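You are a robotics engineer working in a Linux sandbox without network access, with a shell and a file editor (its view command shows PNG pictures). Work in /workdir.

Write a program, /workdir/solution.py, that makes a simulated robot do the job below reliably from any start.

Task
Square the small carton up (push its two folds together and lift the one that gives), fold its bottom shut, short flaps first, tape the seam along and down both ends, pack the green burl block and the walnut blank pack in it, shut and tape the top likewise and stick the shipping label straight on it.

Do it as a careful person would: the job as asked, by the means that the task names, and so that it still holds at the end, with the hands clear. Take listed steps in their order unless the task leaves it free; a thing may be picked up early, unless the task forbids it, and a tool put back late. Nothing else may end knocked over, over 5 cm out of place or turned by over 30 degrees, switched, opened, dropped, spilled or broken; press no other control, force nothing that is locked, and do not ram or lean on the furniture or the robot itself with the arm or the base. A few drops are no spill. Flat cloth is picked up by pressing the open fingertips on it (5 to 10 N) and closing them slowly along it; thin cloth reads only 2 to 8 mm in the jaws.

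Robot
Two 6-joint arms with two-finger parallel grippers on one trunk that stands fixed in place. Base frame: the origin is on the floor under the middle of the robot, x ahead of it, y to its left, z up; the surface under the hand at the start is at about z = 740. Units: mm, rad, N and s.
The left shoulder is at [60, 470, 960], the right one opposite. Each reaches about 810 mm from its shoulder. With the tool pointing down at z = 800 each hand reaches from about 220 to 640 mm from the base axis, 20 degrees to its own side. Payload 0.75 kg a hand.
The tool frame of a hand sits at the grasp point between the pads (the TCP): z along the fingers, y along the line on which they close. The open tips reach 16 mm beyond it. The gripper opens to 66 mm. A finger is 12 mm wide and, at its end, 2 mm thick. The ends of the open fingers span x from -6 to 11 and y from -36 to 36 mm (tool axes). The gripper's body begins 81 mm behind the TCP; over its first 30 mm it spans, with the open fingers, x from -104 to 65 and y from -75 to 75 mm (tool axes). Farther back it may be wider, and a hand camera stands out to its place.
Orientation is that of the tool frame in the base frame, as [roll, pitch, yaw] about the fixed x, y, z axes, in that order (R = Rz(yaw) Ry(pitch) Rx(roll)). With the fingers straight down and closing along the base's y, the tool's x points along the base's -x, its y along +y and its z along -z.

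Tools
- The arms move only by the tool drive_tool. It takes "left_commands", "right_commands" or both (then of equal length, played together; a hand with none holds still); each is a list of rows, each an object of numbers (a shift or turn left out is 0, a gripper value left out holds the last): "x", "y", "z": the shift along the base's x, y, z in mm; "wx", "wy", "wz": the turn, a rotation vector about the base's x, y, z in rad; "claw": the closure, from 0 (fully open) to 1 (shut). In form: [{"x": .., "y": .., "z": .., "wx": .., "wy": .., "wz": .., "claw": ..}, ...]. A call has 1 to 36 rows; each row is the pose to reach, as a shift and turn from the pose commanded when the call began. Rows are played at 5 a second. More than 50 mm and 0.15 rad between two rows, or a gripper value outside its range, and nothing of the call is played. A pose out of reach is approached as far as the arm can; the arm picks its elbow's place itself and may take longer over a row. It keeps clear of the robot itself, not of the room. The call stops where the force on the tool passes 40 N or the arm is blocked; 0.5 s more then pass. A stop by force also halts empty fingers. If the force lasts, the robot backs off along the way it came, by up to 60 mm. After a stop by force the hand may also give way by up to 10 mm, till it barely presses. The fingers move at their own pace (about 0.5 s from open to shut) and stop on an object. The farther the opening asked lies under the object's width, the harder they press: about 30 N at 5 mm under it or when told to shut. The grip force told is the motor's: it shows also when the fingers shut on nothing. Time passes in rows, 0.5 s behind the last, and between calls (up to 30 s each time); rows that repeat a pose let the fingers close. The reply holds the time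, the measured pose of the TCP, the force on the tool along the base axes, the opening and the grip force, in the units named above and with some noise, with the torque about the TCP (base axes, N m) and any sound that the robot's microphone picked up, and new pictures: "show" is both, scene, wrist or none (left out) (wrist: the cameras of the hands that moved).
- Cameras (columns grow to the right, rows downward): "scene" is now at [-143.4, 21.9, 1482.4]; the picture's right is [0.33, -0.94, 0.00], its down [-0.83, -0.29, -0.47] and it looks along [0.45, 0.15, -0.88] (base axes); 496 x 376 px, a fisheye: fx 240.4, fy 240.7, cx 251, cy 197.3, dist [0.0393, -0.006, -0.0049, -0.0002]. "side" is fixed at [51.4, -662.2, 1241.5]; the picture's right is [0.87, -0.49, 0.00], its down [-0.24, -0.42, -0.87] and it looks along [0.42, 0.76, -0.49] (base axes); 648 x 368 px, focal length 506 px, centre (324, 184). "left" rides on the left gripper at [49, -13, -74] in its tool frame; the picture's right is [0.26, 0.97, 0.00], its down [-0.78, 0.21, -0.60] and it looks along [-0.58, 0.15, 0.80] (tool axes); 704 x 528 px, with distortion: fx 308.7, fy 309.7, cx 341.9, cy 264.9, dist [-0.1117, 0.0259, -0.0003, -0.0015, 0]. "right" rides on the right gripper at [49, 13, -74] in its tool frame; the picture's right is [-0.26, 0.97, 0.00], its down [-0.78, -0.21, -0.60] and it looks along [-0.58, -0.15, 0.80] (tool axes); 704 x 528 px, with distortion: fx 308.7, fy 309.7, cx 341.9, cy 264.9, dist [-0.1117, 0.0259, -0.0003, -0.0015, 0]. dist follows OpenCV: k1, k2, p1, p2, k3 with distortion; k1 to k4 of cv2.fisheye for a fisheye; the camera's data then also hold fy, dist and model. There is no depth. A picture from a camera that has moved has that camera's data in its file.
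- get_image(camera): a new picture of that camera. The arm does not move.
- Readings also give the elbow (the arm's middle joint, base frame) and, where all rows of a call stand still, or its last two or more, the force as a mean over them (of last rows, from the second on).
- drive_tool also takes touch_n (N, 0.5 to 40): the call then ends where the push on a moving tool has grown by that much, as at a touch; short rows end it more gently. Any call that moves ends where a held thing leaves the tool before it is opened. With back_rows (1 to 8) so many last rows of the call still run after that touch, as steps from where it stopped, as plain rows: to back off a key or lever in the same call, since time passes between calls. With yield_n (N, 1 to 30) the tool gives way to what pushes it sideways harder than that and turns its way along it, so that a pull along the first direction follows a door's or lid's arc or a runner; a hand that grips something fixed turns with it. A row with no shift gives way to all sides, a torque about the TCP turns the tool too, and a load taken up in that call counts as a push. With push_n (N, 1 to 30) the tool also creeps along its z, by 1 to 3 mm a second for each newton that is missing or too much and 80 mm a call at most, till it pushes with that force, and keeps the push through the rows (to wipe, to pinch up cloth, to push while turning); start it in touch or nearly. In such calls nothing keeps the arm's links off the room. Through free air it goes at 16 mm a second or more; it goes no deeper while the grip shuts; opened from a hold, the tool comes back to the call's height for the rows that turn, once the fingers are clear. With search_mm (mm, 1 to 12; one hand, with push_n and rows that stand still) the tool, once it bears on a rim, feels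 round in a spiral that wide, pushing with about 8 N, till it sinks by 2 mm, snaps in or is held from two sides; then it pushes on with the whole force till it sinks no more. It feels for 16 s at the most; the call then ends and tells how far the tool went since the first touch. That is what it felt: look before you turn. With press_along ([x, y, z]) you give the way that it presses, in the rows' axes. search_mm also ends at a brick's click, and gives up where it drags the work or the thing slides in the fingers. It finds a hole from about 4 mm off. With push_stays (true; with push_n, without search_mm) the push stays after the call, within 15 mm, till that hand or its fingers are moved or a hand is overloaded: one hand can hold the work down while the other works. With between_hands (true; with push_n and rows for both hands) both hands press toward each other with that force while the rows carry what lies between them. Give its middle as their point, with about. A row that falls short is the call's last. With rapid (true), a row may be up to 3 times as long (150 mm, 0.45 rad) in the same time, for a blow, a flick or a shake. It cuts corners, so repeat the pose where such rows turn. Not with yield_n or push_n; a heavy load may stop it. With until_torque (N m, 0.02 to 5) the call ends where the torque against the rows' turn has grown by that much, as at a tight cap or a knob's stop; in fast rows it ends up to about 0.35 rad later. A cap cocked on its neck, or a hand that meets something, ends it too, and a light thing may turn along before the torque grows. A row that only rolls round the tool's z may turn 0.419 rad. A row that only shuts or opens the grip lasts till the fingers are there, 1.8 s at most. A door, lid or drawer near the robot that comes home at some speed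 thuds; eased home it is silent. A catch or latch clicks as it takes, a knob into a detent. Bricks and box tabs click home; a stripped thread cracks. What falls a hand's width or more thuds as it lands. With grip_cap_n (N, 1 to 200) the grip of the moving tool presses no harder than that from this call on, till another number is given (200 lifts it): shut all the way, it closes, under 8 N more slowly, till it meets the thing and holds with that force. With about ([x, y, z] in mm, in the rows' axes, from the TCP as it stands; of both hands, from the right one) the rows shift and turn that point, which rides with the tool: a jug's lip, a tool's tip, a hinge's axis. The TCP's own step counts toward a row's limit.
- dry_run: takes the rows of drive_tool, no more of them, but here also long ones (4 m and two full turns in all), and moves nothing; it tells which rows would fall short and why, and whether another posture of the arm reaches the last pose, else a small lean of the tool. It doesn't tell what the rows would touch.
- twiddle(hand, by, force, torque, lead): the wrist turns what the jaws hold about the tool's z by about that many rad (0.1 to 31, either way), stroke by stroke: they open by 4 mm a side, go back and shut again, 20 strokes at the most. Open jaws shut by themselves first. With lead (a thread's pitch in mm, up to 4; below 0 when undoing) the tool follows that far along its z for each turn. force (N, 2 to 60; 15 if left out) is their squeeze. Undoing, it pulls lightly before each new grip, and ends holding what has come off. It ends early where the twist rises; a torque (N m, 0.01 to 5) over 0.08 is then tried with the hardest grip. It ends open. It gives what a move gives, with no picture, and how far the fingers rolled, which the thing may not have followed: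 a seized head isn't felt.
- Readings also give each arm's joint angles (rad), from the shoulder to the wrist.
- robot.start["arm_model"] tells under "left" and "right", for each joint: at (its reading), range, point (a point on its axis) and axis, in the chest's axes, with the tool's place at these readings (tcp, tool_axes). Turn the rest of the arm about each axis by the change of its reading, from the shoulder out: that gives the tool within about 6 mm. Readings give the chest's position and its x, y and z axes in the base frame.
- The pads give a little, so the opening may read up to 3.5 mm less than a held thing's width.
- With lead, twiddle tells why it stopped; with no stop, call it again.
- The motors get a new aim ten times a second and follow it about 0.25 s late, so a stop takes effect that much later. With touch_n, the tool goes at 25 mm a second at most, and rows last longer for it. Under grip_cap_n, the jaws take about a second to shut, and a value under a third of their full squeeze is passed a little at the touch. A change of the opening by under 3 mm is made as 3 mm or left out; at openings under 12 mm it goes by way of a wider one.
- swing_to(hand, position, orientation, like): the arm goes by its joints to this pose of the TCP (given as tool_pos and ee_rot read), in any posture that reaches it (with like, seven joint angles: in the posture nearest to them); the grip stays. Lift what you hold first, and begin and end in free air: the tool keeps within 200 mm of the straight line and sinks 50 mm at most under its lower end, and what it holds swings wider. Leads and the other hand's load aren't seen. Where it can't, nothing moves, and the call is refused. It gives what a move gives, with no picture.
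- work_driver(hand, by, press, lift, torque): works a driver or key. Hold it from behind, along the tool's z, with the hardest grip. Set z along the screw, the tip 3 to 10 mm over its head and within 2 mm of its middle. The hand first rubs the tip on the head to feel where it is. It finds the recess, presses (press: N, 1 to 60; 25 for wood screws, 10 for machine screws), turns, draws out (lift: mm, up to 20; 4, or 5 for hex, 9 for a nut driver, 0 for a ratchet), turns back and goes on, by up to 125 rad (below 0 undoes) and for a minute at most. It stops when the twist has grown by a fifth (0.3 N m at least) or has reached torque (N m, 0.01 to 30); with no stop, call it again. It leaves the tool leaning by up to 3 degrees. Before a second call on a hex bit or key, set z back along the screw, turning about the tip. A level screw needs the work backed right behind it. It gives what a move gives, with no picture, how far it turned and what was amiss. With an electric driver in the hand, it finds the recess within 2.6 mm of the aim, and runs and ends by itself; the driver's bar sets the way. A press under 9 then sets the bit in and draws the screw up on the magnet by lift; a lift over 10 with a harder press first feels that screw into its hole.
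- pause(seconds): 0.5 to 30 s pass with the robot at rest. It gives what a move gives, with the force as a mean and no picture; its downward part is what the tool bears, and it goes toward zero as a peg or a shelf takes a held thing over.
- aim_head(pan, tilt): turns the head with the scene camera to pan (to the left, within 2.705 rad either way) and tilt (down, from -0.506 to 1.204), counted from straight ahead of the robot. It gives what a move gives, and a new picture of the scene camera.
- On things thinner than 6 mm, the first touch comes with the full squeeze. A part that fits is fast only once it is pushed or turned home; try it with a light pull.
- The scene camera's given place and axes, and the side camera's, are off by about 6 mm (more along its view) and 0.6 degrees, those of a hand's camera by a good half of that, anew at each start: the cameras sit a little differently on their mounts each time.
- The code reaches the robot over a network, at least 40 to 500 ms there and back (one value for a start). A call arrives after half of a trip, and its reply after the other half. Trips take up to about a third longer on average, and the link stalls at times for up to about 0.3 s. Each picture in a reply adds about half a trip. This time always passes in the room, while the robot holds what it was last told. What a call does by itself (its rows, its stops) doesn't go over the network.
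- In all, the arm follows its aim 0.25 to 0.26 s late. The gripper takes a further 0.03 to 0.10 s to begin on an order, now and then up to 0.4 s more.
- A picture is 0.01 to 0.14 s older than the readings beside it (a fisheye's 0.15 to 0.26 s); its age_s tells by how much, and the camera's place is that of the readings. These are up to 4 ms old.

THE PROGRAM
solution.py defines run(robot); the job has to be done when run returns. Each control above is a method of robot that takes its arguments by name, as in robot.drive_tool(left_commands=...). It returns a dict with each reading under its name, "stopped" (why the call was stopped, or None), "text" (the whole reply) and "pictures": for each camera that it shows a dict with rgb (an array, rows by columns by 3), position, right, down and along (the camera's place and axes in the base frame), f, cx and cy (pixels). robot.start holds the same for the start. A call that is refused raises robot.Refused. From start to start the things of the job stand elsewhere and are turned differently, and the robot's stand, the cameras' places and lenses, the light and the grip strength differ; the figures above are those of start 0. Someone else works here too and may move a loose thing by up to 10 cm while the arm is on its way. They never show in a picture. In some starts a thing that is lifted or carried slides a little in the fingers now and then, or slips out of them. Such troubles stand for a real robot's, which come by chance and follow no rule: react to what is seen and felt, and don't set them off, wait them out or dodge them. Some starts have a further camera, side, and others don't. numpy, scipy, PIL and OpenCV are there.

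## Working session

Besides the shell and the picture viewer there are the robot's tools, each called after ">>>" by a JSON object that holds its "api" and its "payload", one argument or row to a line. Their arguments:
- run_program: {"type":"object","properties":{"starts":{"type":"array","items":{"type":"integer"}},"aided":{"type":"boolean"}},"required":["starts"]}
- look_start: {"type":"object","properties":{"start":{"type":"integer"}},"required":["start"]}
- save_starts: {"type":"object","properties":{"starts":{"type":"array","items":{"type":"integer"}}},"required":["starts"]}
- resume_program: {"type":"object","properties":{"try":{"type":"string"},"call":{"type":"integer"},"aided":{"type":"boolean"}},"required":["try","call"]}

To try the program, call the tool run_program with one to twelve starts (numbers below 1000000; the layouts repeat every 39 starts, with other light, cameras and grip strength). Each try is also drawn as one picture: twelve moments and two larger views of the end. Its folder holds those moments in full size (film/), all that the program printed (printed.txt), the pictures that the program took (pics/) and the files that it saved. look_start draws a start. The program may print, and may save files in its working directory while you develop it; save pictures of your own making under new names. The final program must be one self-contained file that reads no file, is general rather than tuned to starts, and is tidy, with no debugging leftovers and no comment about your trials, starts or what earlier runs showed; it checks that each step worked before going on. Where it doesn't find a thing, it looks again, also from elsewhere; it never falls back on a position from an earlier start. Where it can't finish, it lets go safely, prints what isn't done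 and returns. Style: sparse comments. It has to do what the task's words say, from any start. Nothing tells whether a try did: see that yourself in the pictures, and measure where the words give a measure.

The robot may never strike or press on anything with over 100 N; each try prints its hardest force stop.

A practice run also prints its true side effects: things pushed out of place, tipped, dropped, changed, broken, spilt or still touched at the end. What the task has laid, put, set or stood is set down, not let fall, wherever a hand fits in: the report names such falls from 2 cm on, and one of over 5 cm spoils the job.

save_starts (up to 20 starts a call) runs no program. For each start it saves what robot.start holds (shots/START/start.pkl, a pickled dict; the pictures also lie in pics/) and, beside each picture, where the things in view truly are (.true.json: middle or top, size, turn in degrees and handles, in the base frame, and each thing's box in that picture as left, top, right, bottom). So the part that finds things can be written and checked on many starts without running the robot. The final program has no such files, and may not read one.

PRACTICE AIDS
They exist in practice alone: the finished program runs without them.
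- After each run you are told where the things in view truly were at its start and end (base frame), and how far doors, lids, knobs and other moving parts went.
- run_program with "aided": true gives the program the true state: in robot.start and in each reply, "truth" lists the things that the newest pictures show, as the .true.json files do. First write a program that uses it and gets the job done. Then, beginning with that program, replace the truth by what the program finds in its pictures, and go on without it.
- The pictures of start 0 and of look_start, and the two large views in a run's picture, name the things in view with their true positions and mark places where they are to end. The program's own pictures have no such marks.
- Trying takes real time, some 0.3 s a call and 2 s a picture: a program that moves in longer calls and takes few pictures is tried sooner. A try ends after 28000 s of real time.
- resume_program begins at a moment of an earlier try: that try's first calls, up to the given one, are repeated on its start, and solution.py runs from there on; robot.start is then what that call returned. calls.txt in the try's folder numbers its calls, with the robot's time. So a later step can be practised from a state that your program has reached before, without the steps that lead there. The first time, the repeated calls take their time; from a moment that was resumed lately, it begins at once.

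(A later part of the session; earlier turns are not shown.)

```bash
cd /workdir; ls; ls src ex; cat mk.sh; wc -l src/*
```

```text
__pycache__
an1.py
an2.py
an3.py
an4.py
cal_cmd.pkl
cal_free.pkl
cal_load.pkl
crop.py
ex
k1.py
last.sh
lg.py
lib.py
mk.sh
mont.py
p.sh
pics
plib.py
q1.py
q2.py
q3.py
q4.py
q5.py
q6.py
q7.py
q8.py
q9.py
runs
shots
solution.py
src
src_ctx6
start0
t1.py
t2.py
t3.py
t4.py
t5.py
t6.py
t7.py
t8.py
t9.py
tab.py
tab2.py
v
ex:
drag.py
e1.py
e2.py
e3.py
e4.py
e5.py
e6.py
e7.py
e8.py
e9.py
erect0.py
f1.py
f2.py
f3.py
f4.py
f5.py
f6.py
f7.py
f8.py
g1.py
g2.py
g3.py
gunlib.py
h1.py
h2.py
h3.py
h4.py
h5.py
h6.py
h7.py
h8.py
i1.py
i2.py
i3.py
i4.py
i5.py
i6.py
i7.py
i8.py
i9.py
j1.py
j2.py
j3.py
k1.py
k2.py
k3.py
l1.py

src:
a_core.py
b_robot.py
c_carton.py
d1_fit.py
d2_eyes.py
dev.py
e_moves.py
#!/bin/bash
# mk.sh experiment.py : builds solution.py from src/[a-c]_*.py + dev.py + experiment
cd /workdir; cat src/?_*.py src/dev.py "$@" > solution.py; python3 -m py_compile solution.py
  228 src/a_core.py
  238 src/b_robot.py
   63 src/c_carton.py
  115 src/d1_fit.py
  170 src/d2_eyes.py
  137 src/dev.py
  549 src/e_moves.py
 1500 total
```

```bash
cd /workdir; cat src/a_core.py src/b_robot.py
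```

```text
import math
import re

import cv2
import numpy as np
from scipy import ndimage
from scipy.optimize import least_squares
from scipy.spatial.transform import Rotation

X, Y, Z = np.eye(3)
DOWN = np.diag([-1.0, 1.0, -1.0])


class Failed(Exception):
    pass


def vec(*a):
    return np.array(a, float)


def unit(v):
    return np.asarray(v, float) / np.linalg.norm(v)


def rot(axis, deg):
    return Rotation.from_rotvec(unit(axis) * math.radians(deg)).as_matrix()


def rotvec(R):
    return Rotation.from_matrix(R).as_rotvec()


def from_rotvec(w):
    return Rotation.from_rotvec(w).as_matrix()


def pose(p=(0, 0, 0), R=np.eye(3)):
    T = np.eye(4)
    T[:3, :3], T[:3, 3] = R, p
    return T


def inv(T):
    return pose(-T[:3, :3].T @ T[:3, 3], T[:3, :3].T)


def apply(T, p):
    return np.asarray(p, float) @ T[:3, :3].T + T[:3, 3]


def shifted(T, d):
    return pose(T[:3, 3] + d, T[:3, :3])


def blend(A, B, s):
    w = rotvec(B[:3, :3] @ A[:3, :3].T)
    return pose(A[:3, 3] + s * (B[:3, 3] - A[:3, 3]), from_rotvec(s * w) @ A[:3, :3])


def gap(A, B):
    return np.linalg.norm(B[:3, 3] - A[:3, 3]), np.linalg.norm(rotvec(B[:3, :3] @ A[:3, :3].T))


def aim(z, x):
    """Tool axes with the fingers along z and the camera's side as near to x as can be."""
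    z = unit(z)
    y = unit(np.cross(z, x))
    return np.column_stack([np.cross(y, z), y, z])


def ry(a):
    c, s = math.cos(a), math.sin(a)
    return np.array([[c, 0, s], [0, 1, 0], [-s, 0, c]])


def rz(a):
    c, s = math.cos(a), math.sin(a)
    return np.array([[c, -s, 0], [s, c, 0], [0, 0, 1]])


def placed(x, y, z, yaw):
    return pose((x, y, z), rz(math.radians(yaw)))


def heading(T):
    return math.degrees(math.atan2(T[1, 0], T[0, 0]))


def outside(points, T, half):
    """How far points lie outside a box; below zero inside it."""
    e = np.abs(apply(inv(T), points)) - half
    return np.linalg.norm(np.maximum(e, 0), axis=-1) + np.minimum(e.max(-1), 0)


UPPER, CRANK, FORE, HAND = 305.9, 0.196, 300.0, 199.8
Q_LOW = vec(-3.05, -1.81, 0.035, -3.05, -1.83, -3.05)
Q_HIGH = vec(3.05, 1.22, 3.10, 3.05, 2.19, 3.05)
SIGN = {"left": -1, "right": 1}


def shoulder(side):
    return vec(60, -470 * SIGN[side], 960)


def forward(side, q, joints=False):
    s = SIGN[side]
    R = rz(s * q[0])
    elbow = shoulder(side) + R @ ry(q[1] + CRANK) @ Z * UPPER
    R = R @ ry(q[1] + q[2])
    wrist = elbow + R[:, 2] * FORE
    R = R @ rz(s * q[3]) @ ry(q[4]) @ rz(s * q[5])
    T = pose(wrist + R[:, 2] * HAND, R)
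    return (T, elbow, wrist) if joints else T


def inverse(side, T):
    """The joint sets, elbow up, that put the tool at T, whatever the joints' ranges."""
    s = SIGN[side]
    w = T[:3, 3] - T[:3, 2] * HAND - shoulder(side)
    c = (w @ w - UPPER ** 2 - FORE ** 2) / (2 * UPPER * FORE)
    if abs(c) >= 1:
        return []
    bend = math.acos(c)
    waist = math.atan2(w[1], w[0])
    q1 = math.atan2(math.hypot(w[0], w[1]), w[2]) - math.atan2(FORE * math.sin(bend), UPPER + FORE * c) - CRANK
    q2 = bend + CRANK
    M = (rz(waist) @ ry(q1 + q2)).T @ T[:3, :3]
    out = []
    for k in (1, -1):
        q3 = math.atan2(k * M[1, 2], k * M[0, 2])
        q5 = math.atan2(k * M[2, 1], -k * M[2, 0])
        out.append(vec(s * waist, q1, q2, s * q3, k * math.acos(np.clip(M[2, 2], -1, 1)), s * q5))
    return out


def nearest(side, T, q):
    """The joints that follow on from q when the tool goes to T."""
    sets = inverse(side, T)
    for p in sets:
        p[[3, 5]] = q[[3, 5]] + (p[[3, 5]] - q[[3, 5]] + math.pi) % (2 * math.pi) - math.pi
    return min(sets, key=lambda p: np.abs(p - q).sum()) if sets else None


def margin(q):
    return min((q - Q_LOW).min(), (Q_HIGH - q).min(), q[2] - CRANK - 0.15, q[4] - 0.1)


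def finely(poses):
    fine = poses[:1]
    for A, B in zip(poses, poses[1:]):
        n = math.ceil(max(gap(A, B)[0] / 40, gap(A, B)[1] / 0.15, 1))
        fine += [blend(A, B, (k + 1) / n) for k in range(n)]
    return fine


def follow(side, poses, q):
    """The joints along a path that begins at q, or None where it leaves the arm's reach."""
    way = []
    for T in finely(poses):
        q = nearest(side, T, q)
        if q is None:
            return None
        way.append(q)
    return np.array(way)


def ease(side, poses):
    """How far a path stays from the joints' ends and from a straight wrist, and the joints to begin it with."""
    sets = inverse(side, poses[0])
    way = follow(side, poses, sets[0]) if sets else None
    if way is None:
        return -9.0, None
    return min(0.3, *map(margin, way), 0.8 - np.abs(np.diff(way, axis=0)).max(initial=0)), way[0]


def posture(side, *poses):
    score, q = ease(side, list(poses))
    if score < -0.08:
        raise Failed(f"the {side} hand can't reach {poses[-1][:3, 3].round()}")
    return q


class Camera:
    def __init__(self, picture, T=None):
        self.rgb = picture["rgb"]
        self.T = pose(picture["position"], np.column_stack([picture[k] for k in ("right", "down", "along")]))
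        u, _, vt = np.linalg.svd(self.T[:3, :3])
        self.T[:3, :3] = u @ vt
        if T is not None:
            self.T = T
        self.K = np.array([[picture["f"], 0, picture["cx"]], [0, picture.get("fy", picture["f"]), picture["cy"]], [0, 0, 1.0]])
        self.fisheye = picture.get("model") == "fisheye"
        self.dist = np.array(picture.get("dist", np.zeros(5)), float)

    def pixels(self, p):
        """Pixels of points given in the camera's own frame."""
        z = np.maximum(p[..., 2], 1e-3)
        x, y = p[..., 0] / z, p[..., 1] / z
        r2 = x * x + y * y
        d = self.dist
        if self.fisheye:
            r = np.sqrt(r2) + 1e-9
            t = np.arctan(r)
            k = t * (1 + d[0] * t ** 2 + d[1] * t ** 4 + d[2] * t ** 6 + d[3] * t ** 8) / r
            u, v = x * k, y * k
        else:
            m = np.minimum(r2, 3.0)
            k = 1 + d[0] * m + d[1] * m ** 2 + d[4] * m ** 3
            u = x * k + 2 * d[2] * x * y + d[3] * (m + 2 * np.minimum(x * x, 3))
            v = y * k + d[2] * (m + 2 * np.minimum(y * y, 3)) + 2 * d[3] * x * y
        return np.stack([self.K[0, 0] * u + self.K[0, 2], self.K[1, 1] * v + self.K[1, 2]], -1)

    def project(self, p):
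        return self.pixels(apply(inv(self.T), p))

    def rays(self, px):
        px = np.asarray(px, float).reshape(-1, 1, 2)
        if self.fisheye:
            n = cv2.fisheye.undistortPoints(px, self.K, self.dist)
        else:
            n = cv2.undistortPointsIter(px, self.K, self.dist, None, None, (cv2.TERM_CRITERIA_COUNT, 20, 0))
        d = np.column_stack([n.reshape(-1, 2), np.ones(len(px))]) @ self.T[:3, :3].T
        return d / np.linalg.norm(d, axis=1, keepdims=True)

    def on_plane(self, px, point, normal=Z):
        d, o = self.rays(px), self.T[:3, 3]
        return o + d * (((point - o) @ normal) / (d @ normal))[:, None]


STIFFNESS = vec(90, 207, 225, 75, 140, 18)
SAG = vec(0, 10, 10.5, 0, 0, 0) / 1000
PLAY = vec(4.5, 6.5, 7, 5, 3.5, 4) / 1000
NO_FORCE = np.zeros(3)
CLUTTER = 815.0
HULL = np.array([(0, s * y, z, r) for s in (1, -1) for y, z, r in ((33, 8, 9), (40, -35, 16), (60, -96, 20), (20, -96, 25))]
                + [(50, 0, -78, 20), (-82, 0, -115, 28), (-40, 0, -125, 20), (0, 0, -140, 35), (0, 0, -195, 40)], float)


def row(base, T, claw):
    d = T[:3, 3] - base[:3, 3]
    w = rotvec(T[:3, :3] @ base[:3, :3].T)
    out = dict(zip(("x", "y", "z", "wx", "wy", "wz"), map(float, (*d, *w))))
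    if claw is not None:
        out["claw"] = float(claw)
    return out


def along_path(poses, p):
    """The pose on a path that lies nearest to the point p."""
    best = []
    for A, B in zip(poses, poses[1:]):
        d = B[:3, 3] - A[:3, 3]
        best.append(blend(A, B, np.clip((p - A[:3, 3]) @ d / max(d @ d, 1e-9), 0, 1)))
    return min(best, key=lambda T: np.linalg.norm(T[:3, 3] - p))


class Arm:
    """goal is where the tool is meant to be; cmd is what the soft joints are told so that it gets there."""

    def __init__(self, rig, side):
        self.rig, self.side = rig, side
        self.effort, self.trend, self.lost = NO_FORCE, np.zeros(6), True
        self.carry()
        self.cmd, self.goal = self.felt_command(), self.read

    def carry(self, weight=0.0, middle=(0, 0, 0), point=(0, 0, 0), balls=()):
        """What the hand holds: its weight, its middle, the point where efforts act and balls round it (tool frame)."""
        self.weight, self.points = weight, np.array([middle, point], float)
        self.hull = np.vstack([HULL, *balls])

    def balls(self, q):
        T, elbow, wrist = forward(self.side, q, True)
        arm = [wrist + s * (elbow - wrist) for s in (0.2, 0.4, 0.6)]
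        return np.vstack([apply(T, self.hull[:, :3]), arm]), np.append(self.hull[:, 3], [35] * 3)

    @property
    def read(self):
        r = self.rig.last
        return pose(r[self.side + "_tool_pos"], Rotation.from_euler("xyz", r[self.side + "_ee_rot"]).as_matrix())

    @property
    def q(self):
        return np.delete(np.array(self.rig.last[self.side + "_joint angles"], float), 2)

    @property
    def opening(self):
        return self.rig.last[self.side + "_finger_gap"]

    @property
    def force(self):
        return np.array(self.rig.last[self.side + "_contact_force"], float)

    @property
    def moment(self):
        return np.array(self.rig.last[self.side + "_moment"], float) * 1000

    def command(self, q, effort, trend):
        loads, torque = np.array([Z * self.weight, effort]), 0
        if loads.any():
            p = apply(forward(self.side, q), self.points)
            torque = vec(*(np.sum((apply(forward(self.side, q + d), self.points) - p) * loads) * 10 for d in np.eye(6) * 1e-4))
        return forward(self.side, q - SAG + PLAY * trend + torque / STIFFNESS)

    def felt_command(self):
        return self.command(nearest(self.side, self.read, self.q), -self.force - Z * self.weight, 0)

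    def gave_up(self, cmd):
        """After lagging far behind, the robot drops its command; the motors' force tells whether it has."""
        felt, told = self.felt_command()[:3, 3] - self.read[:3, 3], cmd[:3, 3] - self.read[:3, 3]
        return math.hypot(*told[:2]) > 18 and felt[:2] @ told[:2] < 0.35 * told[:2] @ told[:2]

    def commands(self, steps):
        q, out = nearest(self.side, self.goal, self.q), []
        q = self.q if q is None else q
        for T, effort in steps:
            new = nearest(self.side, T, q)
            if new is None or margin(new) < -0.05:
                raise Failed(f"the {self.side} hand can't reach {T[:3, 3].round()}")
            self.trend, q = np.clip(self.trend + (new - q) / 0.004, -1, 1), new
            out.append(self.command(q, effort, self.trend))
        return out


class Rig:
    def __init__(self, robot):
        self.robot, self.last = robot, robot.start
        self.left, self.right = Arm(self, "left"), Arm(self, "right")
        self.obstacles, self.sounds = {}, []

    def call(self, name, **args):
        try:
            reply = getattr(self.robot, name)(**args)
        except self.robot.Refused as why:
            raise Failed(f"{name} was refused: {why}")
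        if "left_tool_pos" in reply:
            self.last = reply
        self.sounds += [str(v) for k, v in reply.items() if "heard" in k]
        return reply

    def play(self, commands, gaps, **options):
        """Send lists of commanded poses of equal length; returns why it was stopped, or None."""
        arms = list(commands)
        rows = {a: [] for a in arms}
        for i in range(len(commands[arms[0]])):
            at = {a: rows[a][-1] if rows[a] else a.cmd for a in arms}
            n = max(1, *(math.ceil(max(d / 49, w / 0.147)) for d, w in (gap(at[a], commands[a][i]) for a in arms)))
            for a in arms:
                rows[a] += [blend(at[a], commands[a][i], (k + 1) / n) for k in range(n)]
        total = len(rows[arms[0]])
        size = math.ceil(total / math.ceil(total / 36))
        claws = {a: 1 - g / 66 for a, g in gaps.items() if g is not None}
        lists = {a.side + "_commands": [row(a.cmd, T, claws.get(a)) for T in rows[a][:size]] for a in arms}
        reply = self.call("drive_tool", **lists, **options)
        stop = reply["stopped"] or ""
        for a in arms:
            played = [a.cmd] + rows[a][:size]
            short = any(key.startswith(a.side + " hand") and "reach" in key for key in reply)
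            if "row's line" in stop:
                a.cmd, a.lost = along_path(played, a.read[:3, 3]), True
            elif stop or short or a.gave_up(played[-1]):
                a.cmd, a.lost = a.felt_command(), True
            else:
                a.cmd = played[-1]
        if "left the tool" in stop:
            size, stop = int(re.search(r"\d+", stop)[0]), ""
        if stop or size == total:
            return stop
        return self.play({a: rows[a][size:] for a in arms}, gaps, **options)

    def drive(self, paths, gaps={}, efforts={}, speed=150.0, spin=0.6, hold=0, **options):
        """Take the tools through lists of poses while they exert forces (one for all poses, or one for each).

        Returns whether it ended at a touch that was asked for."""
        arms = list(paths)
        steps = {a: [] for a in arms}
        at = {a: (a.goal, a.effort) for a in arms}
        for i in range(len(paths[arms[0]])):
            to = {a: (paths[a][i], np.broadcast_to(efforts.get(a, NO_FORCE), (len(paths[a]), 3))[i]) for a in arms}
            n = 1
            for a in arms:
                d, w = gap(at[a][0], to[a][0])
                ramp = np.linalg.norm(to[a][1] - at[a][1]) / 4
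                n = max(n, math.ceil(max(d / min(speed / 5, 40), w / min(spin / 5, 0.125), ramp) - 1e-6))
            for a in arms:
                steps[a] += [(blend(at[a][0], to[a][0], s), at[a][1] + s * (to[a][1] - at[a][1])) for s in np.arange(1, n + 1) / n]
            at = to
        commands = {a: a.commands(steps[a] + steps[a][-1:] * hold) for a in arms}
        stop = self.play(commands, gaps, **options)
        for a in arms:
            a.goal, a.effort = (a.read, NO_FORCE) if stop else at[a]
        if stop and "as much as was asked" not in stop:
            raise Failed(stop)
        return bool(stop)

    def go(self, arm, *poses, opening=None, effort=NO_FORCE, **options):
        return self.drive({arm: list(poses) or [arm.goal]}, {arm: opening}, {arm: effort}, **options)

    def seat(self, arm, effort):
        """Press with this force wherever the surface turns out to be; returns the shift from where it was expected."""
        way, total = unit(effort), np.zeros(3)
        for _ in range(3):
            self.go(arm, effort=effort)
            slack = (apply(arm.read, arm.points[1]) - apply(arm.goal, arm.points[1])) @ way
            note('     slack %.1f F %s' % (slack, arm.force))
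            if abs(slack) < 1.5:
                break
            slack = np.clip(slack, -8, 8)
            arm.goal, total = shifted(arm.goal, slack * way), total + slack * way
        return total

    def room(self, arm, q, others):
        """The distances of an arm from the things on the table, from each obstacle and from other balls."""
        p, r = arm.balls(q)
        out = [p[:, 2] - CLUTTER] + [outside(p, *box) for box in self.obstacles.values()]
        out += [(np.linalg.norm(p[:, None] - c, axis=2) - s).min(1) for c, s in others]
        return (np.array(out) - r).min(1)

    def route(self, arm, start, end, others):
        """Joints from start to end; the hand rises and draws in at either end as far as it must to pass clear."""
        legs = []
        for q in (start, end):
            T = forward(arm.side, q)
            home = unit((shoulder(arm.side) + 150 * X - T[:3, 3]) * (1, 1, 0))
            steps = ((0, 0), (50, 0), (40, 70), (110, 60), (110, 160), (190, 160))
            ways = [follow(arm.side, [T, shifted(T, up * Z + min(up, back) / 3 * home), shifted(T, up * Z + back * home)], q) for up, back in steps]
            legs.append([w if k else w[:1] for k, w in enumerate(ways) if w is not None and (k == 0 or min(map(margin, w)) > 0)])
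        wanted = np.minimum(np.minimum(self.room(arm, start, others), self.room(arm, end, others)) - 3, 25)
        best = (-np.inf, None)
        for _, i, j in sorted((i + j, i, j) for i in range(len(legs[0])) for j in range(len(legs[1]))):
            out, back = legs[0][i], legs[1][j][::-1]
            n = math.ceil(np.abs(back[0] - out[-1]).max() / 0.12) + 1
            way = np.vstack([out, np.linspace(out[-1], back[0], n + 1)[1:-1], back])
            best = max(best, (min((self.room(arm, q, others) - wanted).min() for q in way), way), key=lambda b: b[0])
            if best[0] >= 0:
                break
        return best[1]

    def travel(self, targets, gaps={}):
        """Go to poses in free air, or to given joint angles."""
        starts = {a: nearest(a.side, a.goal, a.q) for a in (self.left, self.right)}
        ends = {**starts, **{a: T if np.ndim(T) == 1 else posture(a.side, T) for a, T in targets.items()}}
        ways = {a: self.route(a, starts[a], ends[a], [b.balls(q[b]) for q in (starts, ends) for b in q if b is not a]) for a in targets}
        n = max(len(w) for w in ways.values())
        paths = {a: [forward(a.side, w[min(i, len(w) - 1)]) for i in range(1, n)] for a, w in ways.items()}
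        self.drive(paths, gaps, speed=200.0)
        for a in targets:
            if a.lost:
                self.swing(a, a.goal)

    def swing(self, arm, T, like=None):
        q = nearest(arm.side, T, arm.q if like is None else like)
        if q is None:
            raise Failed(f"the {arm.side} hand can't reach {T[:3, 3].round()}")
        arm.trend = np.clip((q - arm.q) / 0.004, -1, 1)
        cmd = arm.command(q, NO_FORCE, arm.trend)
        reply = self.call("swing_to", hand=arm.side, position=[float(a) for a in cmd[:3, 3]],
                          orientation=[float(a) for a in Rotation.from_matrix(cmd[:3, :3]).as_euler("xyz")],
                          like=[float(a) for a in np.insert(q, 2, 0)])
        arm.effort, arm.lost = NO_FORCE, bool(reply["stopped"])
        arm.cmd, arm.goal = (arm.felt_command(), arm.read) if arm.lost else (cmd, T)
        if arm.lost:
            raise Failed(reply["stopped"])

    def picture(self, name):
        return self.robot.get_image(camera=name)["pictures"][name]
```

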